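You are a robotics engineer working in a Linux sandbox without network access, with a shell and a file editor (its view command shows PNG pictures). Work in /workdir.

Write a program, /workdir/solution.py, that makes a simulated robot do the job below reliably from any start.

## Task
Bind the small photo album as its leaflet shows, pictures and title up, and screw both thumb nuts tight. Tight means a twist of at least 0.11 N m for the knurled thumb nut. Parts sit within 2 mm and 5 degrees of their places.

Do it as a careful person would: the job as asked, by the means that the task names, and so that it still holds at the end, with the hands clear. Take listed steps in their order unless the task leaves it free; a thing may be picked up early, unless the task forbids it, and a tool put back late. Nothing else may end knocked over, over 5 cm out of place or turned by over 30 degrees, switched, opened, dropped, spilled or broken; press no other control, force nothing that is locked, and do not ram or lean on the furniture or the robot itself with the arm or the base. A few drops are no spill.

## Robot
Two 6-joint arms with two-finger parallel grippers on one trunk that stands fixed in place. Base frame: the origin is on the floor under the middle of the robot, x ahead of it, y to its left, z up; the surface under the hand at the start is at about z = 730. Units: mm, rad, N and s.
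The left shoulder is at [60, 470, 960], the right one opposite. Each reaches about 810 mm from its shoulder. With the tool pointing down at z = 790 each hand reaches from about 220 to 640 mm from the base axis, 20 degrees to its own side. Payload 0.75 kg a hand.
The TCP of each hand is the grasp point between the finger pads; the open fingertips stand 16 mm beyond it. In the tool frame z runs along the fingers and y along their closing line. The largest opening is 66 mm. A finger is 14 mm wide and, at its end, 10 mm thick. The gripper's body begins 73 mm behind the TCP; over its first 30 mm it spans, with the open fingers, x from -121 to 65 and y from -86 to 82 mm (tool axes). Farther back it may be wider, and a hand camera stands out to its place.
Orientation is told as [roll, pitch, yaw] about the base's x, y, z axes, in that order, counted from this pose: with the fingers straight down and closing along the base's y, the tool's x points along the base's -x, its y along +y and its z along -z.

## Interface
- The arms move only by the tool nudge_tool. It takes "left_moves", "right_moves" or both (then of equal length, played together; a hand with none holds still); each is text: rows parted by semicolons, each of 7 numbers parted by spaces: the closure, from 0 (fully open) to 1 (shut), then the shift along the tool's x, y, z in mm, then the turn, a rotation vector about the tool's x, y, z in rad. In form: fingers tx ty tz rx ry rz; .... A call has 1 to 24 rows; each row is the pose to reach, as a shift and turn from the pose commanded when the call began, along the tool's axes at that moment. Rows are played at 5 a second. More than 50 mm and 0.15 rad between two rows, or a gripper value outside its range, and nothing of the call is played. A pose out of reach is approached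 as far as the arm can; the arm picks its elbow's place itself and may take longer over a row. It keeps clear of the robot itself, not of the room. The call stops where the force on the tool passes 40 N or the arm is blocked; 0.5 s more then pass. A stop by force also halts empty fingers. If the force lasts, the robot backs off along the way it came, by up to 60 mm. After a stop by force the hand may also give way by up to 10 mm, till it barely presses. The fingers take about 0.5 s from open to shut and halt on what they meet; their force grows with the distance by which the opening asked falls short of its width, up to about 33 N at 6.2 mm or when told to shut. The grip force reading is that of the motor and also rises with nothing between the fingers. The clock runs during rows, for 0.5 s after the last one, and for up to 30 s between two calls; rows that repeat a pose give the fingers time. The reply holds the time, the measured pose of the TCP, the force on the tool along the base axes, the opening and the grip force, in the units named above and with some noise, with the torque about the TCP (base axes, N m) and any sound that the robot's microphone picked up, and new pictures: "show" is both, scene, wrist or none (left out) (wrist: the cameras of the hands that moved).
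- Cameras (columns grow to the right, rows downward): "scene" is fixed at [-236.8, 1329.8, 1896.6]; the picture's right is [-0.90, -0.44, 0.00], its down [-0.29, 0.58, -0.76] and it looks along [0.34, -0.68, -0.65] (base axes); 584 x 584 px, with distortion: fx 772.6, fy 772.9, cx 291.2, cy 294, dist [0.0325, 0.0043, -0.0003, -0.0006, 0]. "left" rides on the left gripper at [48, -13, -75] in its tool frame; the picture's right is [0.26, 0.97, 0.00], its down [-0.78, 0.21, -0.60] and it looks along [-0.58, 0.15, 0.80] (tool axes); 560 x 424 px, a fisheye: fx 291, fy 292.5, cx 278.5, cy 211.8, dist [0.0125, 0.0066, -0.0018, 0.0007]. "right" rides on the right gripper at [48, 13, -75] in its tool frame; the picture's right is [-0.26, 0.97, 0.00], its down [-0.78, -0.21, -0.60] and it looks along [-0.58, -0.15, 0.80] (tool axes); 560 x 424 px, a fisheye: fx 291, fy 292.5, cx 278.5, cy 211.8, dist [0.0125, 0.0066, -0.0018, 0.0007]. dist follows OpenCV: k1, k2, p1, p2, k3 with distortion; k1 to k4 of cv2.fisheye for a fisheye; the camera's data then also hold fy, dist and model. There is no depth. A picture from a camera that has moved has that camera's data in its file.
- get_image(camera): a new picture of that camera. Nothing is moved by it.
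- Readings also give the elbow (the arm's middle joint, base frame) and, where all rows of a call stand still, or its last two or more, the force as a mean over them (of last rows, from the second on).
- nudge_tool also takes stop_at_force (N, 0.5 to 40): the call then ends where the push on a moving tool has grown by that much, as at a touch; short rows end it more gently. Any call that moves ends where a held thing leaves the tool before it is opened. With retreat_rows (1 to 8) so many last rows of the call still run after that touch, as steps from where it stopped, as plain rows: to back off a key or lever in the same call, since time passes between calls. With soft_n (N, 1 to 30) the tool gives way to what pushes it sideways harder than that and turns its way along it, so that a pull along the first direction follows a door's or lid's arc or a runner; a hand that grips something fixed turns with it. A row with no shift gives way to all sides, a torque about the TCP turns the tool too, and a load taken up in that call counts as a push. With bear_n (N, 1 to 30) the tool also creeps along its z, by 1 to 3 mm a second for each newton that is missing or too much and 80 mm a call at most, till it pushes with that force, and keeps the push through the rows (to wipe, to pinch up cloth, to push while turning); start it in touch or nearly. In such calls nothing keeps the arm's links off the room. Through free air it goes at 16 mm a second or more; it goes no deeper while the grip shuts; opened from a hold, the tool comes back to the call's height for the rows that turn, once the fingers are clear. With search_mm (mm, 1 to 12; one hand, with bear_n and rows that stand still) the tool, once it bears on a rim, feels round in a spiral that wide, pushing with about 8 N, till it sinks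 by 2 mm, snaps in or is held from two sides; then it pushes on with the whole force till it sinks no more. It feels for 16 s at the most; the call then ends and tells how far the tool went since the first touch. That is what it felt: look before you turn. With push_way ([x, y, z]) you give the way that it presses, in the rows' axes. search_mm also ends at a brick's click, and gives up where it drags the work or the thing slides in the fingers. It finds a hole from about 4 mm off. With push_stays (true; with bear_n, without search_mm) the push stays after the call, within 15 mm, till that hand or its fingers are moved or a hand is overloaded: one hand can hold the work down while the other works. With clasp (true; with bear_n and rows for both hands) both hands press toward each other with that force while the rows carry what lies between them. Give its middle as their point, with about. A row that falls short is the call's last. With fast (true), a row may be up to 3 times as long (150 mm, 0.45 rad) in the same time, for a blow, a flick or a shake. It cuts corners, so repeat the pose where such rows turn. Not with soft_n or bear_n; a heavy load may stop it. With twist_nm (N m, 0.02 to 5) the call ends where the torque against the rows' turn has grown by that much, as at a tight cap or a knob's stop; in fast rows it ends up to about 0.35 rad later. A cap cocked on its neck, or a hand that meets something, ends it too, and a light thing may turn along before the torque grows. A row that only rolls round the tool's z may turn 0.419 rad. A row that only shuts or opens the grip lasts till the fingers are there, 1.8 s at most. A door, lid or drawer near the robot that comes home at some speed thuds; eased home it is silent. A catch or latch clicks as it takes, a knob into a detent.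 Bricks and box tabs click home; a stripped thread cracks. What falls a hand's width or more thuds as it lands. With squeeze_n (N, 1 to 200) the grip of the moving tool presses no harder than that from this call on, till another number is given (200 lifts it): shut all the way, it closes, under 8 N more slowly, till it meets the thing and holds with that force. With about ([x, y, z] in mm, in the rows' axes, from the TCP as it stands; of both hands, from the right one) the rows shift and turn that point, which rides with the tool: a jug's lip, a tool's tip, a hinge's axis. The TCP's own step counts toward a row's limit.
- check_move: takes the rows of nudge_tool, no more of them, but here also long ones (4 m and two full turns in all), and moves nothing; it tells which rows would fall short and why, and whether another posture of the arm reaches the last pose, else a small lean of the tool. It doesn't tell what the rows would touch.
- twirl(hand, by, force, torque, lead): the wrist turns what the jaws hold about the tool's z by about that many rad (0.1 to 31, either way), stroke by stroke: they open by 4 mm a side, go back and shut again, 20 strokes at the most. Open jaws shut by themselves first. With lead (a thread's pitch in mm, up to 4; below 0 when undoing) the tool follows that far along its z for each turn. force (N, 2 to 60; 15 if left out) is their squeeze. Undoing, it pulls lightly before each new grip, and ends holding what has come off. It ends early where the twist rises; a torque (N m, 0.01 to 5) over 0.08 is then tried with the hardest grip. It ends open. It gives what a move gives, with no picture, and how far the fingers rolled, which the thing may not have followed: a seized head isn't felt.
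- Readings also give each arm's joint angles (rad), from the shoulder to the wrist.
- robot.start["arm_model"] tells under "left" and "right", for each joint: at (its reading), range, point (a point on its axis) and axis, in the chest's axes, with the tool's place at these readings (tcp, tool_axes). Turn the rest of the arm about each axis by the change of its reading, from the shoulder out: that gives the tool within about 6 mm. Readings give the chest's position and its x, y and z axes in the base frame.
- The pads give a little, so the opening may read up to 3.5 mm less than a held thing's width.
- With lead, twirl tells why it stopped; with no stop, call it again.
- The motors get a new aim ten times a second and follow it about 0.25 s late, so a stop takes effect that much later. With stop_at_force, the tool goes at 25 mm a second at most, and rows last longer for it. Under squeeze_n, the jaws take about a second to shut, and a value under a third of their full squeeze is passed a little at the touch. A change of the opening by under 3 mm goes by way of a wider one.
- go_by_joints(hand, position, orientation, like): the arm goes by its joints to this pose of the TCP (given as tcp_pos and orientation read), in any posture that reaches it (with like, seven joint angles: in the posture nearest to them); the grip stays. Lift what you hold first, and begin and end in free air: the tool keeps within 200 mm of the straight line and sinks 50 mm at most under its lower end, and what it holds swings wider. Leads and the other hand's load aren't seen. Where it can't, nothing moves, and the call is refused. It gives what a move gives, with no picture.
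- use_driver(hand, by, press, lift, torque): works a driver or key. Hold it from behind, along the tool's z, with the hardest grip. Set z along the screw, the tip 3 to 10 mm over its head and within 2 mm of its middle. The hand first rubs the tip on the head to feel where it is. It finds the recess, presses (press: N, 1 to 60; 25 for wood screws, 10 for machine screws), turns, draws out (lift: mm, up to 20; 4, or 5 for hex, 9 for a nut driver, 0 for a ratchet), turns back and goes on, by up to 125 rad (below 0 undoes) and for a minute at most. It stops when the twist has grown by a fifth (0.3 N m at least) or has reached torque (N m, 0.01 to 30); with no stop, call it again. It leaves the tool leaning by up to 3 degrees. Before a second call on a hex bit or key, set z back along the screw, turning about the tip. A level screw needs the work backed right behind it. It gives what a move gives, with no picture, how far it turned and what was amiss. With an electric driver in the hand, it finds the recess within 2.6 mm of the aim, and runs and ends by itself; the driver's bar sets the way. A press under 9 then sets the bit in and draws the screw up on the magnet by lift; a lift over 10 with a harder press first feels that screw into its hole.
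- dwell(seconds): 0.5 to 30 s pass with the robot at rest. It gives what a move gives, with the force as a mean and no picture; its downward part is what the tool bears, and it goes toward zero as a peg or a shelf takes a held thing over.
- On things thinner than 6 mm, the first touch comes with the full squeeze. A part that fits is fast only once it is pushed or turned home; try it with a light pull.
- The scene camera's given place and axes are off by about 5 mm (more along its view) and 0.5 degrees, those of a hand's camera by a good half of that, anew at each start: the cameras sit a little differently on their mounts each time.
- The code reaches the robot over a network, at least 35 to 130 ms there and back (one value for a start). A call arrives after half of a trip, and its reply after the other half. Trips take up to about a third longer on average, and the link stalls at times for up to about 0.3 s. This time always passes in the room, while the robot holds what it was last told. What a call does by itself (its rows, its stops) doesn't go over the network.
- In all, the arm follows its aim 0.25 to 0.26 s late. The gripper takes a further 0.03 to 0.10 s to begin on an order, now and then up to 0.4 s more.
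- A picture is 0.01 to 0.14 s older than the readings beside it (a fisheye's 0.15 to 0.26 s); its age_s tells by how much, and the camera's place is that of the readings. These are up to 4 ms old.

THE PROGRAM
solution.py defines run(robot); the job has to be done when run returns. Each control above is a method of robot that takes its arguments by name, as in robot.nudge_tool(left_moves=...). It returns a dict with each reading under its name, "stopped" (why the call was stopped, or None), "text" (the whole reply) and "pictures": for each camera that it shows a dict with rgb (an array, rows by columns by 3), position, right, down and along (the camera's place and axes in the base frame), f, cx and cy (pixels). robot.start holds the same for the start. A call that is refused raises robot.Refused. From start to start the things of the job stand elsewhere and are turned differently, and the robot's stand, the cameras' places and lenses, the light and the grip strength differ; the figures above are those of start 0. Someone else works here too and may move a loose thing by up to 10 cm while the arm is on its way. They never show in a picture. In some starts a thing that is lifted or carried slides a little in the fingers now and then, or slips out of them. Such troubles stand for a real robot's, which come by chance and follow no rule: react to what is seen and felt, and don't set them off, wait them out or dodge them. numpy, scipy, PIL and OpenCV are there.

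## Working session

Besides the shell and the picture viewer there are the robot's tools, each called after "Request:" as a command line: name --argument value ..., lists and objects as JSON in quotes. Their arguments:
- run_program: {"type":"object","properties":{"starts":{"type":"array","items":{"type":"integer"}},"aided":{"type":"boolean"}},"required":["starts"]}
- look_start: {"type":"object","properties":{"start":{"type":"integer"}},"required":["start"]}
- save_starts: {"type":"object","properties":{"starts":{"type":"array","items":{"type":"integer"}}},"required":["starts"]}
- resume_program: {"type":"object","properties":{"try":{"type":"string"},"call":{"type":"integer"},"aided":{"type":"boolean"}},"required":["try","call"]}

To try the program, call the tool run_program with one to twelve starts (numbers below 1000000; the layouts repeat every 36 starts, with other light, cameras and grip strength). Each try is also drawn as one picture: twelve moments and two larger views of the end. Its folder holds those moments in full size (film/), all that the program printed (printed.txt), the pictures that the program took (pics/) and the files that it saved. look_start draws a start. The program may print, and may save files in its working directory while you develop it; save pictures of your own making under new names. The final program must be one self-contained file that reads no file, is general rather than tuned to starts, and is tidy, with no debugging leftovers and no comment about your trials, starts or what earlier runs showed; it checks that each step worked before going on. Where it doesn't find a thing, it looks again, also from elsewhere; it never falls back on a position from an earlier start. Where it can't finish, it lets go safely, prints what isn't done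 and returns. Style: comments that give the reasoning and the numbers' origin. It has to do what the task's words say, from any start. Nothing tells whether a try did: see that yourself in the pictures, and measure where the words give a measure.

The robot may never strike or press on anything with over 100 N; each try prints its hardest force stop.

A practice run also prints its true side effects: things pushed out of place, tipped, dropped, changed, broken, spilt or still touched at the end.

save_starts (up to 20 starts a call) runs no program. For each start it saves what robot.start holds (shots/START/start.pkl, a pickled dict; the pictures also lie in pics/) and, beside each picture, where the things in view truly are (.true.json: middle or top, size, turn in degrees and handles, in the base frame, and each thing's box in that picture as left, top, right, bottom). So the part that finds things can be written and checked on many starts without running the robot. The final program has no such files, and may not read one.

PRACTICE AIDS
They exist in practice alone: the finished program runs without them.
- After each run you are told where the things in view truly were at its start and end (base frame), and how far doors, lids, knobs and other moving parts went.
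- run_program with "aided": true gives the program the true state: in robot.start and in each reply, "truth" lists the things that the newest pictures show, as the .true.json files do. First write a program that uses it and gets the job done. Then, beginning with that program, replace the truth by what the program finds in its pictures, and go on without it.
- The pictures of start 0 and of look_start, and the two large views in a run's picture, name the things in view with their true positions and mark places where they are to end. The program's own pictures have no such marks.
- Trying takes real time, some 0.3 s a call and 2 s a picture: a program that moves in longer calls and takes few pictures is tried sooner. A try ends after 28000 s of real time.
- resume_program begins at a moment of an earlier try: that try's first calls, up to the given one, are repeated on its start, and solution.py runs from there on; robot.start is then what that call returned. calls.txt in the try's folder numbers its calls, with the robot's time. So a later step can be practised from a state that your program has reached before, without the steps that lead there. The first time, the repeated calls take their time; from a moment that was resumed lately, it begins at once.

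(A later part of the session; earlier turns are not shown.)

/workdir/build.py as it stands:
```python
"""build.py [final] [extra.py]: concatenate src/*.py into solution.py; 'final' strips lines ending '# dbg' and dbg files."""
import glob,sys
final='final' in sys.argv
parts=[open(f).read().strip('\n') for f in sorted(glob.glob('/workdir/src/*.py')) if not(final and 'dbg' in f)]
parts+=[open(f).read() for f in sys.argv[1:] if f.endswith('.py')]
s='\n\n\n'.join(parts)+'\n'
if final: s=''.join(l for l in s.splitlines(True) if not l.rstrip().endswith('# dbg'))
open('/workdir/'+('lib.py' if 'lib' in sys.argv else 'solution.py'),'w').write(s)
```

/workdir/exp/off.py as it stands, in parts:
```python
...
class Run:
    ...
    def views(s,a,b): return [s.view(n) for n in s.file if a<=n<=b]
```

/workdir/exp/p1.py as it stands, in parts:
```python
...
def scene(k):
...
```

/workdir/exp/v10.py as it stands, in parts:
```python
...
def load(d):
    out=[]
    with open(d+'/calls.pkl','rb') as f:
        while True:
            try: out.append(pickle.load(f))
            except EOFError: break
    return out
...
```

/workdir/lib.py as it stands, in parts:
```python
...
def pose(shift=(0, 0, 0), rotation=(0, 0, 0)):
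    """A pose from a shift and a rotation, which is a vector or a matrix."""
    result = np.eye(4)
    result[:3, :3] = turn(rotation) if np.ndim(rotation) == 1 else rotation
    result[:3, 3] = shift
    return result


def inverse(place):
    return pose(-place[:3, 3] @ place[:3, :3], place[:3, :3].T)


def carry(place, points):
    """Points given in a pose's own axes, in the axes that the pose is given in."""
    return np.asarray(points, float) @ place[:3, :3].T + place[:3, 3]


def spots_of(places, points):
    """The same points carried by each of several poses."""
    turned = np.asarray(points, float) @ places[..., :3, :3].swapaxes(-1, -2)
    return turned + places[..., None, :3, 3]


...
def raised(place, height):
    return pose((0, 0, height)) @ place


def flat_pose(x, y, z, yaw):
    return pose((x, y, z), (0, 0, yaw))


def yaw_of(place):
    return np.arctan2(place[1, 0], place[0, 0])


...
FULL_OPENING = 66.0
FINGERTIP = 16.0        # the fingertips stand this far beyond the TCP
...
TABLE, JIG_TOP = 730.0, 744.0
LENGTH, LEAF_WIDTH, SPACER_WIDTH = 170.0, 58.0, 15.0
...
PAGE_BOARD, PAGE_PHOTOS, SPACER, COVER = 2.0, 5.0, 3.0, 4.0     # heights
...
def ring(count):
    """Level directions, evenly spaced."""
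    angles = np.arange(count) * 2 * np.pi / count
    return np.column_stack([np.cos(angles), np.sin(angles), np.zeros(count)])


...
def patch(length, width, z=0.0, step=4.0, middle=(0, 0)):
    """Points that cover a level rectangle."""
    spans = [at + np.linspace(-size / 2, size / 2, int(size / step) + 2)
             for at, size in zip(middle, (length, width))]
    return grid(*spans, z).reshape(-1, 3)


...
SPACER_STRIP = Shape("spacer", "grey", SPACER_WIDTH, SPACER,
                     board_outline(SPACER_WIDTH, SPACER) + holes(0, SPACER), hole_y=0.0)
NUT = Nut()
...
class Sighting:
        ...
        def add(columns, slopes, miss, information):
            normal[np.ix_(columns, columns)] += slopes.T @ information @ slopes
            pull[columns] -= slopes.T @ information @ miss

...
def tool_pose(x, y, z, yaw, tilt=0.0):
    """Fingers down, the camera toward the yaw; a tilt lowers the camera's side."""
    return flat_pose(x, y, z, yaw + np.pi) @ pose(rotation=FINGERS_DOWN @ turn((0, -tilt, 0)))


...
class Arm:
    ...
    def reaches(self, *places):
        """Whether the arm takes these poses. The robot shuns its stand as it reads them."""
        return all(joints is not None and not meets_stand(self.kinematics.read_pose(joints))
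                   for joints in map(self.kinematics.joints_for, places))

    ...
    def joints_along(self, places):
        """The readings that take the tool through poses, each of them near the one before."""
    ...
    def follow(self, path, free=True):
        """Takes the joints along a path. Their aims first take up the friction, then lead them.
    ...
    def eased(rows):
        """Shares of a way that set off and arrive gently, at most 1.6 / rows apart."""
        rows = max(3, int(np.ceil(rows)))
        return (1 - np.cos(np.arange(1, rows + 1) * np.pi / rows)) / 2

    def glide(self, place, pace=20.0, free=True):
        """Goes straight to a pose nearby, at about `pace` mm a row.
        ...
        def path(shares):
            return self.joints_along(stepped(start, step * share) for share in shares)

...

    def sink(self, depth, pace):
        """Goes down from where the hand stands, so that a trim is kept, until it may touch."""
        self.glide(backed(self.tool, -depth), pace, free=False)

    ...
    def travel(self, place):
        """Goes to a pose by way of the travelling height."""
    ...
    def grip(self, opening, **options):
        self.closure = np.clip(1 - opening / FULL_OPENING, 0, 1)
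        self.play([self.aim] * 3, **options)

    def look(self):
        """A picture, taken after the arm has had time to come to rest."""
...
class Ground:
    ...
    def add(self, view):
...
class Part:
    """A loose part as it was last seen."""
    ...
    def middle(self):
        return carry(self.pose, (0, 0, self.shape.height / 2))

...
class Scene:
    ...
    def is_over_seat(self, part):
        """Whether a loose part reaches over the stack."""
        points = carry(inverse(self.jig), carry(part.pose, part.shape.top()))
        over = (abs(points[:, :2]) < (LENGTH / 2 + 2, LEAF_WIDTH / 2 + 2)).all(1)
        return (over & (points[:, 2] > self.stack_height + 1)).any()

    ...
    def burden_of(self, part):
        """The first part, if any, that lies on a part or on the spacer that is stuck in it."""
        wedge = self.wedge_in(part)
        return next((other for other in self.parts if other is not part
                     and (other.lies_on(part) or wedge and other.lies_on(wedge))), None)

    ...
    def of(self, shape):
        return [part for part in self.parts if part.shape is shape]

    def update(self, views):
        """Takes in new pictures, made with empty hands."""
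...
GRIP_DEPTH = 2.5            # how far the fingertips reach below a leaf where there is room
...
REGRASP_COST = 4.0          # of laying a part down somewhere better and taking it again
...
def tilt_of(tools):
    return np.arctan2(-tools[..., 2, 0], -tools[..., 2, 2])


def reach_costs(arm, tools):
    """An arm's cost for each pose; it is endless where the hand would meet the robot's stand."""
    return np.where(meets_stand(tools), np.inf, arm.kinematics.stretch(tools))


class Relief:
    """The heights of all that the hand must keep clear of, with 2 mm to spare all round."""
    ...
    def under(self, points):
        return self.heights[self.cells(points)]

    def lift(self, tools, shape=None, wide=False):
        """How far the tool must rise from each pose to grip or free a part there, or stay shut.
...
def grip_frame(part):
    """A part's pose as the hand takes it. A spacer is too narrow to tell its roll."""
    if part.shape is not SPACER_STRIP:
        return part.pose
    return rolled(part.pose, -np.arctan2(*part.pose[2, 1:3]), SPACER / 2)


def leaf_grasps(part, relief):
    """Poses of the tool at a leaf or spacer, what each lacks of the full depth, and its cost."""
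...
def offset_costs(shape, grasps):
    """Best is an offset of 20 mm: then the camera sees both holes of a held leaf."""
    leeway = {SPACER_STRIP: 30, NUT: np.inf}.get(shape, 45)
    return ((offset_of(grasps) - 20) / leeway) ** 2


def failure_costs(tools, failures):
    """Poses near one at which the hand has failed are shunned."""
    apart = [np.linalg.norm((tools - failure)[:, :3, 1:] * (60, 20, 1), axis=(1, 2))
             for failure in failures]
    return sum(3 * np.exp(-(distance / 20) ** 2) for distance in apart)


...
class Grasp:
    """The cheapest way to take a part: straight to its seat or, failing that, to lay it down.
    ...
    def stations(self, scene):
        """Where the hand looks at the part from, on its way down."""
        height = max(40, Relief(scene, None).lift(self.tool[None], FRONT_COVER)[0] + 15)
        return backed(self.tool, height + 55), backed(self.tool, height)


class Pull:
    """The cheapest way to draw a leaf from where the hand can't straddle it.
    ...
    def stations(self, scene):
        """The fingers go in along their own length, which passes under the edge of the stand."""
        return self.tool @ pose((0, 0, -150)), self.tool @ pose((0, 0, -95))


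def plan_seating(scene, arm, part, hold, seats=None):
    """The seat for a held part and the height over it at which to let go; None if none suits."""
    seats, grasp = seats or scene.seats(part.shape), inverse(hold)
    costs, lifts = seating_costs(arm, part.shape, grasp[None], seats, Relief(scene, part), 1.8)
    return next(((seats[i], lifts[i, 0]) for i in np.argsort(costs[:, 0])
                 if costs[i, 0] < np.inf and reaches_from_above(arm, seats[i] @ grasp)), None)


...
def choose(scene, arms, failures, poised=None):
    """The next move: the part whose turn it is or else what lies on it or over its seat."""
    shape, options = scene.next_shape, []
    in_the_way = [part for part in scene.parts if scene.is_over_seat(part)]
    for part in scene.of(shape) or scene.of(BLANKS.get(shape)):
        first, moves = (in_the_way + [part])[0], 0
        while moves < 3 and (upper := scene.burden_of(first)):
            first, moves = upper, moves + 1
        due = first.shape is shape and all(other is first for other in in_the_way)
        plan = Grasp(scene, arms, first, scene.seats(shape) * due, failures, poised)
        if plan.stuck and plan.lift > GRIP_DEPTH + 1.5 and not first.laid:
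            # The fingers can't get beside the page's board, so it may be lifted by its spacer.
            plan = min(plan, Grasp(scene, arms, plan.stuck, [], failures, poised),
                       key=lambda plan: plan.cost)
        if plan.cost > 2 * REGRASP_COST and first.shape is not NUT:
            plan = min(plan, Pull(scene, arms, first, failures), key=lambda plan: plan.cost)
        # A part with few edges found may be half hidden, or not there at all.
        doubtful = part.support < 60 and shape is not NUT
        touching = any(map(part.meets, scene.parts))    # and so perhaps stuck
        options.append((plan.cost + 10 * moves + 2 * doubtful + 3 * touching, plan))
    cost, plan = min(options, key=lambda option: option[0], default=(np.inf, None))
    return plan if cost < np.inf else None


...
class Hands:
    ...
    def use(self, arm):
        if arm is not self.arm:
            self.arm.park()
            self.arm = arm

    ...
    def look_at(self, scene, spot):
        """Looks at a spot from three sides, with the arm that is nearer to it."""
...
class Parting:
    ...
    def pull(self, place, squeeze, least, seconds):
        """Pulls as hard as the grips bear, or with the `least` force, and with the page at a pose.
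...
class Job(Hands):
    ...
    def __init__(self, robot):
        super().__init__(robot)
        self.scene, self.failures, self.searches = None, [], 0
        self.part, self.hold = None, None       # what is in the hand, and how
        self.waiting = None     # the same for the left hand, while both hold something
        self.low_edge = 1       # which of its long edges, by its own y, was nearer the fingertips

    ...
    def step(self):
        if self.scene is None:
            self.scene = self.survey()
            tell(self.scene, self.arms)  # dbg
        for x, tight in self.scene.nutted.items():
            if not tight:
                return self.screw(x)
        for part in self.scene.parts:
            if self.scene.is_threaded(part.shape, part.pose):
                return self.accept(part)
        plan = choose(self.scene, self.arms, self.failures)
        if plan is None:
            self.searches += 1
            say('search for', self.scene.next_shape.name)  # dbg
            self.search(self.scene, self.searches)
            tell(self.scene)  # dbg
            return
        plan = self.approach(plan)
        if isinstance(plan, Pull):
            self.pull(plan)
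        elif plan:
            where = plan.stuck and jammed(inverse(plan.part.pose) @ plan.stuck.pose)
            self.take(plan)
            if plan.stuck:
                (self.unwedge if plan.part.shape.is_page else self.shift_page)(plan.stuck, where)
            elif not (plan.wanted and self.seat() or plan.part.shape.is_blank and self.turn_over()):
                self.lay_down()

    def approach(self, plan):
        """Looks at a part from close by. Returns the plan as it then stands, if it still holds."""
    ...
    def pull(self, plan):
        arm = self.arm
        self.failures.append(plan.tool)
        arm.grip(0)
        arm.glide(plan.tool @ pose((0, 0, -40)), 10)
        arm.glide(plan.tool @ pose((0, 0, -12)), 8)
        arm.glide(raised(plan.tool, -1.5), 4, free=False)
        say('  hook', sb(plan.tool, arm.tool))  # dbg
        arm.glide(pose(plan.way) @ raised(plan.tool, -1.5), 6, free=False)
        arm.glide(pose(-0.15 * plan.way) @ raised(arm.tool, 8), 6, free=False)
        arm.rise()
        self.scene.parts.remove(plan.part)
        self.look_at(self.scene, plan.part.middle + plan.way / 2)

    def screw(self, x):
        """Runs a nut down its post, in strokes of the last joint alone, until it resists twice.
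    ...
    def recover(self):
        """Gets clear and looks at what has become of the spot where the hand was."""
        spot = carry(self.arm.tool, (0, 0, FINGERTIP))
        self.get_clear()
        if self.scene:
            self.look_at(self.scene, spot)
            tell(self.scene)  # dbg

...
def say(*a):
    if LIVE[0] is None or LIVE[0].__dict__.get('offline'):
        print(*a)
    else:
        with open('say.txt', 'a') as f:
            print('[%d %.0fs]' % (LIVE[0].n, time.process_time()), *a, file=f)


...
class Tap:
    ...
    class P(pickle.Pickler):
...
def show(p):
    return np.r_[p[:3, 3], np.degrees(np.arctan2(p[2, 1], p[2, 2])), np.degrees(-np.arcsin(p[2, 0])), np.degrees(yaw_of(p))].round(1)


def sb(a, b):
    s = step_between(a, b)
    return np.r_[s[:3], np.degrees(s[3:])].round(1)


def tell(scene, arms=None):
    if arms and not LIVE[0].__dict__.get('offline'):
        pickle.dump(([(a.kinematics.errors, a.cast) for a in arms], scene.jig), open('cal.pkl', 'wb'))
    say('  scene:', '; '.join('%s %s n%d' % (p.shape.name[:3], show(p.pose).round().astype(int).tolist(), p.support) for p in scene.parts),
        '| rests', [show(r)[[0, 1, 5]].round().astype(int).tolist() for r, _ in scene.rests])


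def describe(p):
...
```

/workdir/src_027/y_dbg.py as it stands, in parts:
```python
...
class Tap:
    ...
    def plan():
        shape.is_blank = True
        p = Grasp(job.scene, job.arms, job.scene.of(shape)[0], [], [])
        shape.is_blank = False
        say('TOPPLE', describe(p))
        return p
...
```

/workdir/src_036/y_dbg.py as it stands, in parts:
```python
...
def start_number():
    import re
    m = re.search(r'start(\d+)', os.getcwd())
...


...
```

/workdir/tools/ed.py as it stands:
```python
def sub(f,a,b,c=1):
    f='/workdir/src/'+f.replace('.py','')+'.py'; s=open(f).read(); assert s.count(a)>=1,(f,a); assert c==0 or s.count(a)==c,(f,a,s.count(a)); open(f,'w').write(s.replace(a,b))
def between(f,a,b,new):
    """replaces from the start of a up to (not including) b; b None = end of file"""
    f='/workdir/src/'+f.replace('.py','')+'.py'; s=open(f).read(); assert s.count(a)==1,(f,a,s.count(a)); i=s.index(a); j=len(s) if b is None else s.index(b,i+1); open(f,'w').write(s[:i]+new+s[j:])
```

```bash
cd /workdir; cat src/h_scene.py
```

```text
# ----------------------------------------------------------------------------------- the scene

PARTS_LEVEL = 747.0     # most parts lie on a rest, with their upper side at about this height
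UNMOVED = spread(1.5, 1.5, 1, 0.02, 0.012, 0.015)       # how a part seems to move between postures


def shown(view, colour, points):
    """How likely each point is to show a material, and whether the picture holds it at all."""
    pixels = view.pixels(points).reshape(1, -1, 2)
    return sample(view.colour(colour), pixels)[0], sample(view.clear, pixels)[0] > 0


def share_shown(views, colour, points):
    likes, seen = np.hstack([shown(view, colour, points) for view in views])
    return (likes * seen).sum() / max(seen.sum(), len(points) / 5)


def plausible(fit):
    """Whether a part could rest there; the leaflet's drawings stand upright and higher."""
    lean = abs(fit.pose[2, 0]) if fit.shape is SPACER_STRIP else lean_of(fit.pose)
    return 715 < fit.pose[2, 3] < 800 and (fit.shape is NUT or lean < 0.7)


def sightings_in(view, shapes):
    """What a picture shows of these kinds of parts. The finds stay with the picture."""
    unsought = [shape for shape in shapes if shape not in view.sightings]
    plan = Plan(view, PARTS_LEVEL) if unsought else None
    for shape in unsought:
        view.sightings[shape] = [Sighting(fit) for fit in find_in_view(shape, plan)
                                 if plausible(fit)]
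    return [sighting for shape in shapes for sighting in view.sightings[shape]]


def jig_shown(view, place):
    """How clearly a picture shows pine around the back cover and posts on it, if it lies so."""
    rim = np.vstack([patch(190, 0, middle=(0, 42 * a)) for a in (-1, 1)])
    posts = [np.array([(x, HOLE_Y, z) for z in range(10, 33, 2)]) for x in (-HOLE_X, HOLE_X)]
    return (share_shown([view], "pine", carry(place, rim))
            * min(share_shown([view], "brass", carry(place, post)) for post in posts)) ** 2


def landmarks(views):
    """Sightings of the covers and pages, for a calibration; as yet they may differ by 45 mm."""
    shapes, chosen = [BACK_COVER, FRONT_COVER, *PAGES], []
    finds = [(view, sighting) for view in views for sighting in sightings_in(view, shapes)]
    for shape in shapes:
        own = sorted(((view, s, s.place()) for view, s in finds if s.key is shape),
                     key=lambda find: find[1].support)
        votes = np.array([jig_shown(view, place) if shape is BACK_COVER else sighting.support
                          for view, sighting, place in own])
        if len(own) and votes.max() > 0.05:
            agree = np.array([[np.linalg.norm((a - b)[:2, 3]) < 45 and a[:3, 0] @ b[:3, 0] > 0.9
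                               for *_, a in own] for *_, b in own])
            best = itertools.compress(own, agree[np.argmax(agree @ votes)])
            chosen += {view: sighting for view, sighting, _ in best}.values()
    return chosen


class Ground:
    """Where the pictures have shown free table, pine wood and the flat pink mailer, which isn't
    part of the job. Newer pictures outweigh older."""

    CELL = 3.0
    SPOTS = grid(np.arange(100, 790, CELL), np.arange(-520, 680, CELL))

    def __init__(self):
        self.free, self.pine, self.mailer, self.table = np.zeros((4, *self.SPOTS.shape[:2]), "f")

    def add(self, view):
        eye = view.pose[:3, 3] - (0, 0, TABLE)
        slant = np.linalg.norm(self.SPOTS[..., :2] - eye[:2], axis=2) / eye[2]
        trust = np.clip(1.4 - slant, 0, 0.7)        # none beyond 55 degrees off the plumb
        for height in (TABLE + 15, TABLE + 1):      # a rest's top and foot
            pixels = view.pixels(self.SPOTS + (0, 0, height))
            weight = trust * sample(view.clear, pixels)
            pine, bare = (sample(view.colour(name), pixels) for name in ("pine", "bare"))
            self.pine += weight * bare * (pine - 2 * (bare - pine) - self.pine) / 2
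        self.free += weight * (sample(view.colour("table"), pixels) - self.free)
        self.mailer += weight * (sample(view.colour("pink"), pixels) - self.mailer)
        # The table is what lies between the larger patches of its wood.
        wood = cv2.findNonZero(np.uint8(cv2.blur(self.free, (9, 9)) > 0.6))
        if wood is not None:
            cv2.fillConvexPoly(self.table, cv2.convexHull(wood), 1)

    def cells(self, points):
        """The indices of the cells that hold these points."""
        index = np.int32((points[..., :2] - self.SPOTS[0, 0, :2]) / self.CELL + 0.5)
        return tuple(np.clip(index[..., 1 - k], 0, self.free.shape[k] - 1) for k in (0, 1))

    def rests(self, jig):
        """Pose and length of each rest: the rectangle that takes in most pine and least table."""
        pine, found = self.pine * self.table, []
        pine[self.cells(carry(jig, patch(260, 104, step=2)))] = -0.3
        for length in REST_LENGTHS:
            size = (round(length / self.CELL) | 1, round(REST_WIDTH / self.CELL) | 1)
            best, place = 0.1 * size[0] * size[1], None
            for turned, place_of in turned_maps(pine, pine > 0.3, self.SPOTS, (self.CELL,) * 2,
                                                (40, 16), 1.5):
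                _, score, _, cell = cv2.minMaxLoc(box_sum(turned, size))
                if score > best:
                    best, place = score, raised(place_of(*cell), TABLE)
            if place is not None:
                found.append((place, length))
                pine[self.cells(carry(place, patch(length + 12, REST_WIDTH + 12, step=2)))] = -0.3
        return found


def same_spot(shape, place, other):
    if shape is NUT:
        return np.linalg.norm((place - other)[:2] @ (0, 0, NUT_HEIGHT / 2, 1)) < 14
    return overlap(place, other, shape.width) > 0.45


class Part:
    """A loose part as it was last seen."""

    def __init__(self, shape, place):
        self.shape, self.support = shape, 0
        self.seen = False       # by the latest pictures
        self.laid = False       # where it lies, by the robot
        self.riders = []        # the parts that came up with it when it was lifted
        self.put_at(place)

    def put_at(self, place):
        self.pose, self.covariance, self.views = place, spread(5, 5, 5, 0.1, 0.1, 0.1), []

    def take_over(self, fit):
        """Adopts a new fit, but keeps the pictures that showed the part better."""
        before = self.middle
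        self.pose, self.covariance, self.seen = fit.pose, fit.covariance, True
        moved = np.linalg.norm(self.middle - before)
        if moved > 5 or fit.support > 0.4 * self.support:
            self.support, self.views = fit.support, fit.views
        self.laid = self.laid and moved < 20

    @property
    def middle(self):
        return carry(self.pose, (0, 0, self.shape.height / 2))

    @property
    def may_be_rolled(self):
        """Whether a spacer may lean sideways, which the pictures hardly show.

        Rolled by over 11 degrees, its diagonal, it turns on in the jaws and levers the posts over.
        Only one that rests on two different heights can lie so, unless it was laid there with care.
        """
        pitch, roll = abs(self.pose[2, :2])
        return self.shape is SPACER_STRIP and not self.laid and (pitch > 0.035 or roll > 0.26)

    def is_at(self, place):
        return same_spot(self.shape, place, self.pose)

    def gap_over(self, points):
        """How far the part's underside is above each point; NaN where it isn't above or below."""
        up = self.pose[2, :3]
        own = carry(inverse(self.pose), points)
        gaps = -own[:, 2] / up[2]
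        inside = (abs(own + gaps[:, None] * up)[:, :2] < (LENGTH / 2, self.shape.width / 2)).all(1)
        return np.where(inside, gaps, np.nan)

    def meets(self, other):
        """Whether the two overlap as seen from above."""
        return other is not self and any(
            np.isfinite(flat.gap_over(carry(part.pose, part.shape.top(3)))).any()
            for flat, part in ((self, other), (other, self)) if flat.shape is not NUT)

    def is_wedged_in(self, page):
        """Whether this is a spacer that runs over a page's board and on under its photos."""
        if self.shape is not SPACER_STRIP or not page.shape.is_page:
            return False
        if self in page.riders and page in self.riders:
            return True
        points = carry(self.pose, patch(LENGTH - 4, 6, SPACER, 2))
        x, y, _ = carry(inverse(page.pose), points).T
        board, photos = (points[(abs(x) < 80) & (low < y) & (y < high)]
                         for low, high in ((13, 27), (-24, 5)))
        return (len(board) > 15 and len(photos) > 40 and bool(self.views)
                and share_shown(self.views, "grey", board) > 0.6
                and share_shown(self.views, "grey", photos) < 0.2)

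    def lies_on(self, other):
        """Whether this part is in the way of lifting another."""
        if not self.meets(other):
            return False
        if self.is_wedged_in(other) or other.is_wedged_in(self):
            return self.shape.is_page
        if self in other.riders or other in self.riders:
            return self in other.riders
        if self.shape is NUT:
            return other.gap_over(self.middle[None])[0] < 0
        points = carry(other.pose, other.shape.top(3) * (1, 1, 0.5))
        gaps = self.gap_over(points) + self.shape.thickness / 2
        shared = np.isfinite(gaps)
        if shared.sum() < 3:
            return False
        evidence = np.clip(gaps[shared].mean() / 5, -1, 1)
        # Where a spacer meets a leaf, the colour tells better than the heights which is on top.
        for spacer, leaf, sign in ((self, other, 1), (other, self, -1)):
            if spacer.shape is SPACER_STRIP and leaf.shape not in (SPACER_STRIP, NUT):
                for view in spacer.views:
                    grey, seen = shown(view, "grey", points[shared])
                    evidence += sign * ((2 * grey - 1) * seen).sum() / (len(grey) + 40)
        return evidence > 0


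class Scene:
    """The jig, the rests and the parts that are not yet on the posts."""

    def __init__(self, jig):
        self.jig = flat_pose(*jig[:2, 3], JIG_TOP, yaw_of(jig))
        self.ground, self.rests, self.parts = Ground(), [], []
        self.stacked = []       # the leaves on the posts
        self.nutted = {}        # for each post that has a nut, by its x: whether that is tight

    @property
    def stack_height(self):
        """The height at which the next leaf will rest; a spacer is as thick as the photos."""
        return COVER + sum(shape.thickness for shape in self.stacked)

    @property
    def next_shape(self):
        return (LEAVES + [NUT])[len(self.stacked)]

    @property
    def free_post(self):
        return -HOLE_X if HOLE_X in self.nutted else HOLE_X

    def seats(self, shape):
        """The poses in which a part of this kind is in its place, if its turn were now."""
        if shape is NUT:
            return [self.post(self.free_post) @ flat_pose(0, 0, -NUT_SINKS, yaw)
                    for yaw in np.arange(12) * np.pi / 6]
        seat = self.jig @ pose((0, HOLE_Y - shape.hole_y, self.stack_height))
        return [seat, seat @ HALF_TURN] if shape is SPACER_STRIP else [seat]

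    def post(self, x):
        """The pose of a post's tip."""
        return self.jig @ pose((x, HOLE_Y, POST_TOP))

    def offsets(self, shape, place):
        """For each hole of a part at this pose: its distance from its post, and its height over
        the place where it belongs."""
        seat = min(self.seats(shape), key=lambda seat: -seat[:3, 0] @ place[:3, 0])
        misses = carry(place, shape.holes) - carry(seat, shape.holes)
        return np.linalg.norm(misses[:, :2], axis=1), misses[:, 2]

    def is_threaded(self, shape, place):
        """Whether the part whose turn it is has the posts through its holes, if it lies so."""
        aside, above = self.offsets(shape, place)
        if shape is NUT:    # one that stands beside the post is 8 mm from it at least
            return shape is self.next_shape and aside[0] < 6 and above[0] < NUT_SINKS + 2
        return (shape is self.next_shape and aside.max() < 3 and place[2, 2] > 0.95
                and -5 < above.min() and above.max() < POST_TOP - self.stack_height - 3)

    def is_over_seat(self, part):
        """Whether a loose part reaches over the stack."""
        points = carry(inverse(self.jig), carry(part.pose, part.shape.top()))
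        over = (abs(points[:, :2]) < (LENGTH / 2 + 2, LEAF_WIDTH / 2 + 2)).all(1)
        return (over & (points[:, 2] > self.stack_height + 1)).any()

    def surface(self, without):
        """Points, a millimetre apart, on the upper side of everything but one part."""
        fixtures = [(raised(self.jig, TABLE - JIG_TOP), JIG)]
        fixtures += [(place, rest_patches(length)) for place, length in self.rests]
        points = [carry(place, patch(length, width, height, 1, middle))
                  for place, patches in fixtures for length, width, height, middle in patches]
        # Beside a spacer the photos of the page below stand as high as the spacer will.
        top = self.stacked[-1] if self.stacked else BACK_COVER
        top = PAGES[0] if top.is_page else BACK_COVER
        things = [(top, raised(self.jig, self.stack_height - top.thickness))]
        things += [(NUT, self.post(x)) for x in self.nutted]
        things += [(part.shape, part.pose) for part in self.parts if part is not without]
        return np.vstack(points + [carry(place, shape.top(1)) for shape, place in things])

    def wedge_in(self, part):
        """The spacer, if any, that is stuck in a part."""
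        return next((other for other in self.parts if other.is_wedged_in(part)), None)

    def stuck_to(self, part):
        """The same, or else the page in which a part is stuck."""
        return self.wedge_in(part) or next(filter(part.is_wedged_in, self.parts), None)

    def burden_of(self, part):
        """The first part, if any, that lies on a part or on the spacer that is stuck in it."""
        wedge = self.wedge_in(part)
        return next((other for other in self.parts if other is not part
                     and (other.lies_on(part) or wedge and other.lies_on(wedge))), None)

    def rises(self, part, lifted, view):
        """For each neighbour of a part that is now at the pose `lifted`: 1 if it has come up too,
        -1 if it has stayed down, and 0 if the picture doesn't tell."""
        rises, doubt = {}, spread(4, 4, 4, 0.1, 0.1, 0.05)
        for other in filter(part.meets, self.parts):
            up, down = (Fit(other.shape, [view], move @ other.pose, doubt)
                        for move in (lifted @ inverse(part.pose), np.eye(4)))
            say('  rider?', other.shape.name, 'up %.0f %.2f down %.0f %.2f' % (up.support, up.share, down.support, down.share))  # dbg
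            # The fingers hide much of it, and chance edges make up a share of about 0.1.
            rises[other] = sum(sign for sign, fit, rival in ((1, up, down), (-1, down, up))
                               if fit.support > 6 and fit.share > max(0.2, 1.7 * rival.share))
        return rises

    def of(self, shape):
        return [part for part in self.parts if part.shape is shape]

    def update(self, views):
        """Takes in new pictures, made with empty hands."""
        shapes, due = dict.fromkeys(LEAVES[len(self.stacked):] + [NUT]), self.next_shape
        for view in views:
            self.ground.add(view)
            sightings_in(view, shapes)
        self.rests = self.ground.rests(self.jig)
        parts = [part for shape in shapes for part in self.revise(shape, views)]
        if due in BLANKS and not any(part.shape is due and part.seen for part in parts):
            if blanks := self.revise(BLANKS[due], views):
                parts = blanks + [part for part in parts if part.shape is not due]
        self.parts = [part for part in parts if not self.is_mirage(part, parts)]

    def revise(self, shape, views):
        """The parts of one kind: those that the pictures confirm or at least don't rule out."""
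        known, fits, found = self.of(shape), [], []
        finds = [(view, sighting) for view in views for sighting in sightings_in(view, [shape])]
        for view, sighting in sorted(finds, key=lambda find: -find[1].support):
            guess = sighting.place()
            on_table = self.ground.table[self.ground.cells(guess[:3, 3])]
            if on_table and not any(same_spot(shape, guess, fit.pose) for _, fit in fits):
                fit = confirmed(shape, views, guess, first_doubt(view, guess), shape is NUT)
                fits += [(fit.support, fit)] if fit else []
        # What is known of a part counts too, unless a fresh find explains the pictures better.
        for part in known:
            part.seen = False
            fit = confirmed(shape, views, part.pose, part.covariance + UNMOVED)
            fits += [(1.2 * fit.support, fit)] if fit else []
        for _, fit in sorted(fits, key=lambda entry: -entry[0]):
            if not any(part.is_at(fit.pose) for part in found):
                found.append(next((part for part in known
                                   if part.is_at(fit.pose) and part not in found),
                                  Part(shape, fit.pose)))
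                found[-1].take_over(fit)
        gone = 0.65 if shape is NUT else 0.35       # the share of bare wood that rules a part out
        unseen = [part for part in known if part not in found
                  and not any(other.is_at(part.pose) for other in found)
                  and share_shown(views, "bare", carry(part.pose, shape.core)) < gone]
        parts = sorted(found, key=lambda part: -part.support) + unseen
        return parts if shape in (SPACER_STRIP, NUT) else parts[:1]

    def is_mirage(self, part, parts):
        """Whether a find is a part that is in its place already, or a spot in a photo."""
        if part.shape is SPACER_STRIP and self.stacked:
            top = self.seats(SPACER_STRIP)[0]
            below = part.middle[2] < top[2, 3] - 1 or self.stacked[-1] is SPACER_STRIP
            aside = np.linalg.norm(carry(inverse(top), part.middle)[1:])
            return below and part.is_at(top) and aside < 9
        if part.shape is NUT:
            on_post = any(part.is_at(self.post(x)) for x in self.nutted)
            around = part.middle + ring(6) * 6
            return on_post or any((leaf.gap_over(around) > -PAGE_PHOTOS).all()
                                  for leaf in parts if leaf.shape.is_page)
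        return False


def confirmed(shape, views, guess, doubt, any_way_up=False):
    """A fit to the four pictures that show a spot best, if two of them bear it out."""
    def worth(view):
        seen = shown(view, "bare", carry(guess, shape.top(10)))[1].mean()
        return seen / np.linalg.norm(view.pose[:3, 3] - guess[:3, 3]) ** 2 if seen > 0.25 else 0

    views = sorted(filter(worth, views), key=worth)[-4:]
    if len(views) < 2:
        return None
    fit = Fit(shape, views, guess, doubt)
    if any_way_up and believable(fit):
        fit = fit_nut(views, fit.pose)
    least = (8, 0.5) if shape is NUT else (12, 0.25)
    agreeing = sum(w.sum() > least[0] and w.mean() > least[1] for w in fit.weights if len(w))
    solid = share_shown(views, "bare", carry(fit.pose, shape.core)) < 0.2
    if shape.is_blank:      # photos or a title would take up two fifths of one half
        halves = [carry(fit.pose, patch(150, 24, shape.thickness, middle=(0, y))) for y in (-9, 9)]
        solid = all(share_shown(views, shape.colour, half) > 0.8 for half in halves)
    return fit if believable(fit) and plausible(fit) and agreeing >= 2 and solid else None
```

```bash
cd /workdir; PYTHONPATH=tools python - <<'EOF'
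from ed import *
sub('i_planning','''def plan_seating(scene, arm, part, hold, seats=None):''','''class Drag(Pull):
    """The cheapest way to slide a spacer on the table to where the fingers can straddle it.

    The shut fingers press on its top, which takes no room beside it, and go by `way`.
    """

    def __init__(self, scene, arms, part, failures):
        self.part, self.cost, place = part, np.inf, grip_frame(part)
        if part.shape is not SPACER_STRIP or place[2, 3] > TABLE + 8:
            return
        relief, place = Relief(scene, part), flat_pose(*place[:2, 3], TABLE, yaw_of(place))
        tools = np.array([place @ tool_pose(offset, aside, SPACER, quarter * np.pi / 2, tilt)
                          @ pose((-7 * np.sign(tilt), 0, -FINGERTIP))
                          for offset in range(-60, 61, 20) for aside in (-4, 0, 4)
                          for quarter in range(4) for tilt in (-0.3, 0, 0.3, 0.6)])
        touches = spots_of(inverse(place) @ tools, [(0, 0, FINGERTIP)])[:, 0]
        pressing = (1.5 * REGRASP_COST + np.linalg.norm(touches[:, :2] / (80, 8), axis=1)
                    + abs(tilt_of(tools)) + failure_costs(tools, failures))
        for after, way in sorted(self.ways(scene, arms, relief, place), key=lambda end: end[0])[:30]:
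            clear = np.all([relief.lift(pose(share * way) @ tools) <= 0
                            for share in np.linspace(0, 1, 6)], 0)
            for arm in arms:
                costs = np.where(clear, after + pressing + reach_costs(arm, tools)
                                 + reach_costs(arm, pose(way) @ tools), np.inf)
                for i in np.argsort(costs)[:12]:
                    if costs[i] < self.cost and arm.reaches(tools[i], pose(way) @ tools[i],
                                                            tools[i] @ pose((0, 0, -150))):
                        self.cost, self.arm, self.way = costs[i], arm, way
                        self.tool = raised(tools[i], -GRIP_DEPTH - 1)

    @staticmethod
    def ways(scene, arms, relief, place):
        """The ways that a spacer is free to go, each with the cost of taking it at its end."""
        ground, outline = scene.ground, carry(place, patch(LENGTH - 6, SPACER_WIDTH - 8))
        for direction in ring(16) @ place[:3, :3].T:
            for length in range(10, 111, 10):
                points = outline + direction * length
                cells = ground.cells(points)
                if ((relief.under(points) > TABLE).any() or not ground.table[cells].all()
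                        or (ground.mailer[cells] > 0.5).sum() > 1):
                    break
                if length % 20 == 10 and length > 10:
                    moved = Part(SPACER_STRIP, pose(direction * length) @ place)
                    tools, _, costs = leaf_grasps(moved, relief)
                    costs += offset_costs(SPACER_STRIP, inverse(moved.pose) @ tools) / 2
                    yield (min((costs + reach_costs(arm, tools)).min() for arm in arms)
                           + length / 100), direction * length


def plan_seating(scene, arm, part, hold, seats=None):''')
sub('i_planning','''            plan = min(plan, Pull(scene, arms, first, failures), key=lambda plan: plan.cost)
''','''            plan = min(plan, *(move(scene, arms, first, failures) for move in (Pull, Drag)),
                       key=lambda plan: plan.cost)
''')
sub('g_arm','''    def sink(self, depth, pace):''','''    def slide(self, place, way):
        """Goes by a way from a pose that it can't quite take, and so presses all along."""
        shares = self.eased(np.linalg.norm(way) / 6)
        self.follow(self.joints_along(pose(way * share) @ place for share in shares), free=False)

    def sink(self, depth, pace):''')
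sub('k_job','''        arm.glide(pose(plan.way) @ raised(plan.tool, -1.5), 6, free=False)
''','''        arm.slide(raised(plan.tool, -1.5), plan.way)
        say('  slid', sb(pose(plan.way) @ plan.tool, arm.tool), arm.last[arm.side + '_wrist_force'])  # dbg
''')
sub('k_job','''        self.look_at(self.scene, plan.part.middle + plan.way / 2)
''','''        self.look_at(self.scene, plan.part.middle + plan.way / 2)
        tell(self.scene)  # dbg
''')
sub('k_job','''        plan = self.approach(plan)
        if isinstance(plan, Pull):''','''        aimed, plan = plan.tool, self.approach(plan)
        # The view from each of two grasps can make the other look better, again and again.
        self.hesitations = 0 if plan else self.hesitations + 1
        if self.hesitations > 2:
            self.failures.append(aimed)
        if isinstance(plan, Pull):''')
sub('k_job','''        self.scene, self.failures, self.searches = None, [], 0
''','''        self.scene, self.failures, self.searches, self.hesitations = None, [], 0, 0
''')
sub('h_scene','''        """Whether a find is a part that is in its place already, or a spot in a photo."""
''','''        """Whether a find is a part that is in its place already, a spot in a photo, or a dark
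        edge of the robot's stand, which would be a spacer higher up than any pile reaches."""
        if part.shape is SPACER_STRIP and part.middle[2] > TABLE + 38:
            if not self.is_over_seat(part):
                return True
''')
EOF
python build.py lib; cd exp; cat > s4.py <<'EOF'
import sys; sys.path.insert(0,'/workdir/exp')
from off import *
import time
name,a,b,x,y=sys.argv[1],*map(int,sys.argv[2:6])
R=Run(name); sc=R.scene; sc.update(R.views(0,54))
for v in R.views(55,b): sc.ground.add(v)
if a: 
    sc.parts=[p for p in sc.parts if p.shape is NUT]
    sc.update(R.views(a,b))
tell(sc)
for part in sorted(sc.of(SPACER_STRIP),key=lambda p:np.linalg.norm(p.middle[:2]-(x,y)))[:1 if a else 4]:
  for C in (Pull,Drag):
    t=time.time(); P=C(sc,R.arms,part,[]); print('%.1fs'%(time.time()-t),P.cost<np.inf and (describe(P),show(P.tool)))
  G=Grasp(sc,R.arms,part,[],[]); print(G.cost<np.inf and describe(G))
EOF
(python s4.py 036_start385 591 632 218 -48; python s4.py 036_start385 0 54 218 -48 ) > /tmp/o1 2>&1 & (python s4.py 036_start393 825 847 392 28;  python s4.py 036_start384 690 700 404 86) > /tmp/o2 2>&1; wait; cat /tmp/o1 /tmp/o2 | cut -c1-300
```

```text
  scene: spa [218, -48, 730, -1, 0, 142] n250; gre [281, 52, 762, 0, 0, -89] n538; fro [498, 76, 746, -1, 1, 0] n527; thu [391, -163, 729, -5, -5, 0] n114; thu [365, 53, 729, 1, 0, 0] n104 | rests [[500, 76, 90], [278, 348, 9]]
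0.3s False
1.3s ('Drag spacer right cost 7.7 at [218.  -48.1 730.3  -0.8   0.3 142.2] n250 off 34 tilt 34 ask 1 [ -7.9 -28.9   0. ]', array([252.2, -74.7, 746.7, 180. ,  34.4, -37.8]))
Grasp spacer right cost 29.4 at [218.  -48.1 730.3  -0.8   0.3 142.2] n250 off -5 tilt 30 ask 1 lift 9.6 
  scene: blu [497, 165, 744, 0, 0, 0] n481; spa [298, 351, 744, 2, 0, 100] n282; spa [194, 276, 728, -5, 0, 102] n274; spa [230, 364, 745, -4, 0, 96] n217; spa [199, -42, 729, -1, 0, 92] n201; ora [368, -118, 738, -2, -5, 21] n168; yel [430, 333, 739, 0, -7, -69] n484; gre [498, -13, 745, 1, 0, 0] n
0.6s ('Pull spacer right cost 7.9 at [198.8 -41.9 729.2  -1.4   0.1  92.5] n201 off 75 tilt 32 ask -0 [79.9  3.5  0. ]', array([ 191. , -117.3,  746.5,  180. ,   31.5,    2.5]))
1.0s False
False
0.5s ('Pull spacer left cost 7.6 at [194.  275.9 728.4  -5.1   0.3 101.9] n274 off 75 tilt 32 ask -0 [88.1 18.5  0. ]', array([198.5, 200.2, 745.7, 180. ,  31.5,  11.9]))
0.7s False
False
0.4s ('Pull spacer left cost 9.4 at [298.5 351.3 744.3   2.2   0.4 100.2] n282 off 73 tilt 32 ask -1 [ 87.8 -19.8   0. ]', array([297. , 273.9, 759.6, 180. ,  31.5, -12.7]))
0.0s False
Grasp spacer left cost 0.1 at [298.5 351.3 744.3   2.2   0.4 100.2] n282 off 15 tilt 25 ask -2 lift 0.0 
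0.4s ('Pull spacer left cost 8.5 at [230.5 364.4 744.6  -4.5  -0.2  96. ] n217 off 73 tilt 32 ask 2 [ 76.5 -23.3   0. ]', array([223. , 287.3, 763.3, 180. ,  31.5, -17. ]))
0.0s False
False
  scene:  | rests [[340, -329, 153]]
  scene: thu [637, -109, 729, 0, 0, 0] n113; thu [303, -132, 729, -7, -5, 0] n91 | rests []
```

```bash
cd /workdir; python - <<'EOF'
import json,glob,os
for k in range(36):
    f=glob.glob(f'shots/{k}/**/*scene*.true.json',recursive=True)
    if not f: continue
    d=json.load(open(f[0])); d=d if isinstance(d,list) else d.get('things',d.get('truth'))
    jig=[t for t in d if 'back' in t['name']]
    print(k,[[round(v) for v in t['centre'][:2]] for t in jig],[([round(v) for v in t['centre']],round(t['yaw'])) for t in d if 'spacer' in t['name'] and t['centre'][2]<733])
EOF
cat src/j_survey.py | sed -n 1,103p
```

```text
0 [[285, 100]] [([382, 458, 731], 164)]
1 [[335, -50]] [([273, 12, 731], 82)]
2 [[285, 0]] []
3 [[335, 0]] [([444, 340, 731], 92)]
4 [[335, 0]] [([257, 313, 731], -103), ([448, 346, 731], -89)]
5 [[285, 100]] [([439, 428, 731], 137)]
6 [[335, 0]] []
7 [[285, 100]] [([200, 303, 731], -88), ([384, 467, 731], -171)]
8 [[285, 0]] [([197, 321, 731], 78)]
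9 [[285, 50]] [([463, 405, 731], -142), ([378, 429, 731], -165)]
10 [[335, 0]] []
11 [[285, 100]] [([463, 398, 731], -138)]
12 [[385, 0]] [([299, 340, 731], 80)]
13 [[335, -50]] [([442, 324, 731], -179)]
14 [[385, 50]] [([548, 374, 731], -147)]
15 [[335, 50]] [([531, 343, 731], -178)]
16 [[385, 100]] [([316, 153, 731], 83)]
17 [[285, 100]] []
18 [[335, 0]] [([256, 301, 731], 80)]
19 [[335, -50]] []
20 [[385, 0]] []
21 [[285, 100]] []
22 [[335, -50]] [([535, 258, 731], -34), ([442, 321, 731], -175)]
23 [[385, -100]] []
24 [[335, 100]] []
25 [[285, 50]] [([202, -43, 731], -88), ([200, 275, 731], -79)]
26 [[335, 100]] [([457, 420, 731], -39)]
27 [[335, -50]] [([336, 99, 731], 156)]
28 [[285, 100]] []
29 [[335, -50]] [([255, 116, 731], -88), ([511, 286, 731], -45)]
30 [[335, -50]] [([503, 245, 731], -157)]
31 [[285, 100]] [([231, 467, 731], -104)]
32 [[385, -50]] [([304, 124, 731], -81)]
33 [[335, 0]] [([268, 339, 731], -84), ([350, 149, 731], -157)]
34 [[385, 50]] [([314, 281, 731], 96)]
35 [[335, -150]] [([247, -63, 731], 84)]
# ------------------------------------------------------------------------------ looking around

# Stations of the tool as x and y from the jig, height, yaw and tilt; y and yaw are mirrored for
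# the right arm. The camera looks back past the fingers, away from the side that its yaw tells.
OVERVIEW = [(-75, 330, 980, np.pi, -0.25), (65, 330, 980, np.pi, -0.2), (185, 300, 960, np.pi, 0),
            (65, 480, 980, np.pi / 2, -0.1), (65, 330, 980, np.pi / 2, 0),
            (65, 170, 960, np.pi / 2, 0)]
AT_THE_JIG = [(0, 20, 880, np.pi / 2, 0), (0, 40, 860, np.pi / 2, 0.3),
              (30, 10, 880, -np.pi / 2, -0.2), (50, 40, 900, np.pi, 0)]
AHEAD = np.array([335.0, 0.0])      # the middle of the space that both arms reach


class Hands:
    """Both arms. They take turns, because one that is close by bends the other's way."""

    def __init__(self, robot):
        self.arms = [Arm(robot, side) for side in ("left", "right")]
        self.arm, self.priors = self.arms[1], {}
        for arm in self.arms:
            arm.take_aim()

    def use(self, arm):
        if arm is not self.arm:
            self.arm.park()
            self.arm = arm

    def look_from(self, x, y, z, yaw, tilt):
        """A picture from this station or the nearest within reach, in a list; else none."""
        arm = self.arm
        home = np.array([360, 0.6 * arm.kinematics.shoulder[1]])
        for share, swerve in itertools.product(np.arange(0, 0.9, 0.08), (0, 0.3, -0.3)):
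            place = tool_pose(*((x, y) + share * (home - (x, y))), z, yaw + swerve, tilt)
            if arm.reaches(place):
                arm.travel(place)
                return [arm.look()]
        return []

    def tour(self, arm, stations, origin):
        """Pictures from some stations. The table ends sooner on the right than on the left."""
        self.use(arm)
        arm.grip(FULL_OPENING)
        side, scale = (1, 1.0) if arm.side == "left" else (-1, 0.55)
        return [view for x, y, z, yaw, tilt in stations for view in
                self.look_from(origin[0] + x, origin[1] + side * scale * y, z, side * yaw, tilt)]

    def gauge_camera(self, views):
        """Learns a camera's place on the tool and its colour cast from its first pictures."""
        arm = self.arm
        arm.kinematics.errors[10:], information = calibrate_mount(views)
        prior = np.diag(ERROR_SIGMA ** -2.0)
        prior[10:, 10:] = np.linalg.inv(np.linalg.inv(information)
                                        + spread(0.3, 0.3, 0.3, 0.001, 0.001, 0.001))
        self.priors[arm.kinematics] = (arm.kinematics.errors.copy(), prior)
        for view in views:
            view.refresh()
        arm.cast = colour_cast(views)
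        for view in views:
            view.balance(arm.cast)

    def survey(self):
        """Looks over the table with both hands, learns the arms' errors and finds the parts."""
        views, origin = [], AHEAD
        for arm in self.arms:
            own = self.tour(arm, OVERVIEW, origin)
            self.gauge_camera(own)
            views += own
            origin = self.find_jig(views, origin)[:2, 3]
            views += self.tour(arm, AT_THE_JIG, origin)
        scene = Scene(self.find_jig(views, origin))
        scene.update(views)
        return scene

    def find_jig(self, views, origin):
        """Calibrates the arms with these pictures, and with more if they don't show the jig."""
        for shift in ((0, -120), (60, 100), (-40, -200), None):
            sightings = landmarks(views)
            if sum(sighting.key is BACK_COVER for sighting in sightings) >= 2:
                places = calibrate(self.priors, sightings)
                say('calibrated', len(sightings), 'misfit', np.percentile([s.misfit for s in sightings], [50, 80, 95]), show(places[BACK_COVER]))  # dbg
                for view in views:
                    view.refresh()
                return places[BACK_COVER]
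            if shift:
                views += self.tour(self.arm, OVERVIEW[-2:] + AT_THE_JIG[-1:], origin + shift)
        raise Setback("the jig with the back cover isn't to be seen")

    def look_at(self, scene, spot):
        """Looks at a spot from three sides, with the arm that is nearer to it."""
        self.use(min(self.arms, key=lambda arm: np.linalg.norm(arm.kinematics.shoulder - spot)
                     - 60 * (arm is self.arm)))
        self.arm.grip(FULL_OPENING)
        toward = self.arm.kinematics.shoulder - spot
        yaws = np.arctan2(toward[1], toward[0]) + np.array([-0.9, 0, 0.9])
        scene.update([view for yaw in yaws for view in self.look_from(
            spot[0] + 60 * np.cos(yaw), spot[1] + 60 * np.sin(yaw), 910, yaw, 0)])

    def search(self, scene, attempt):
        """Looks over the whole table again, each time from other places and other sides."""
        shift = 45 * ring(5)[2 * attempt % 5, :2]
        stations = [np.add(station, (0, 0, -40, 0.5 * (-1) ** attempt, 0)) for station in OVERVIEW]
        stations += [(0, 330, 920, 0, 0), (0, 130, 920, 0.3, 0), (170, 90, 920, 2.4, 0.2)]
        for arm in sorted(self.arms, key=lambda arm: arm is not self.arm):
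            scene.update(self.tour(arm, stations, scene.jig[:2, 3] + shift))
```

```bash
cd /workdir; cat >> src/y_dbg.py <<'EOF'


def dragtest(job):
    rng = np.random.default_rng(start_number())

    class Far(Drag):
        @staticmethod
        def ways(*a):
            return [(min(c, 3) / 3 + 2 * rng.random(), w) for c, w in Drag.ways(*a) if np.linalg.norm(w) > 45]
    for k in range(4):
        parts = [p for p in job.scene.of(SPACER_STRIP) if p.pose[2, 3] < 738 and not job.scene.burden_of(p)]
        if not parts:
            break
        plan = Far(job.scene, job.arms, parts[k % len(parts)], [])
        if plan.cost == np.inf:
            say('no drag')
            continue
        job.use(plan.arm)
        job.arm.grip(FULL_OPENING)
        far, near = plan.stations(job.scene)
        job.arm.travel(far); views = [job.arm.look()]
        job.arm.glide(near); views.append(job.arm.look())
        before = plan.part.pose
        job.scene.update(views)
        plan.tool = pose((plan.part.pose - before)[:3, 3] * (1, 1, 0)) @ plan.tool
        say('DRAG', describe(plan), show(plan.tool))
        goal = pose(plan.way) @ plan.part.pose
        try:
            job.pull(plan)
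        except Setback as s:
            say('SETBACK', s)
            job.recover()
        got = min(job.scene.of(SPACER_STRIP), key=lambda p: np.linalg.norm(p.middle - goal[:3, 3]))
        say('RESULT', show(goal), show(got.pose))
    job.searches = 99
EOF
PYTHONPATH=tools python - <<'EOF'
from ed import *
sub('k_job','''            tell(self.scene, self.arms)  # dbg
''','''            tell(self.scene, self.arms)  # dbg
            return dragtest(self)  # dbg
''')
EOF
python build.py
```

```text
(no output)
```

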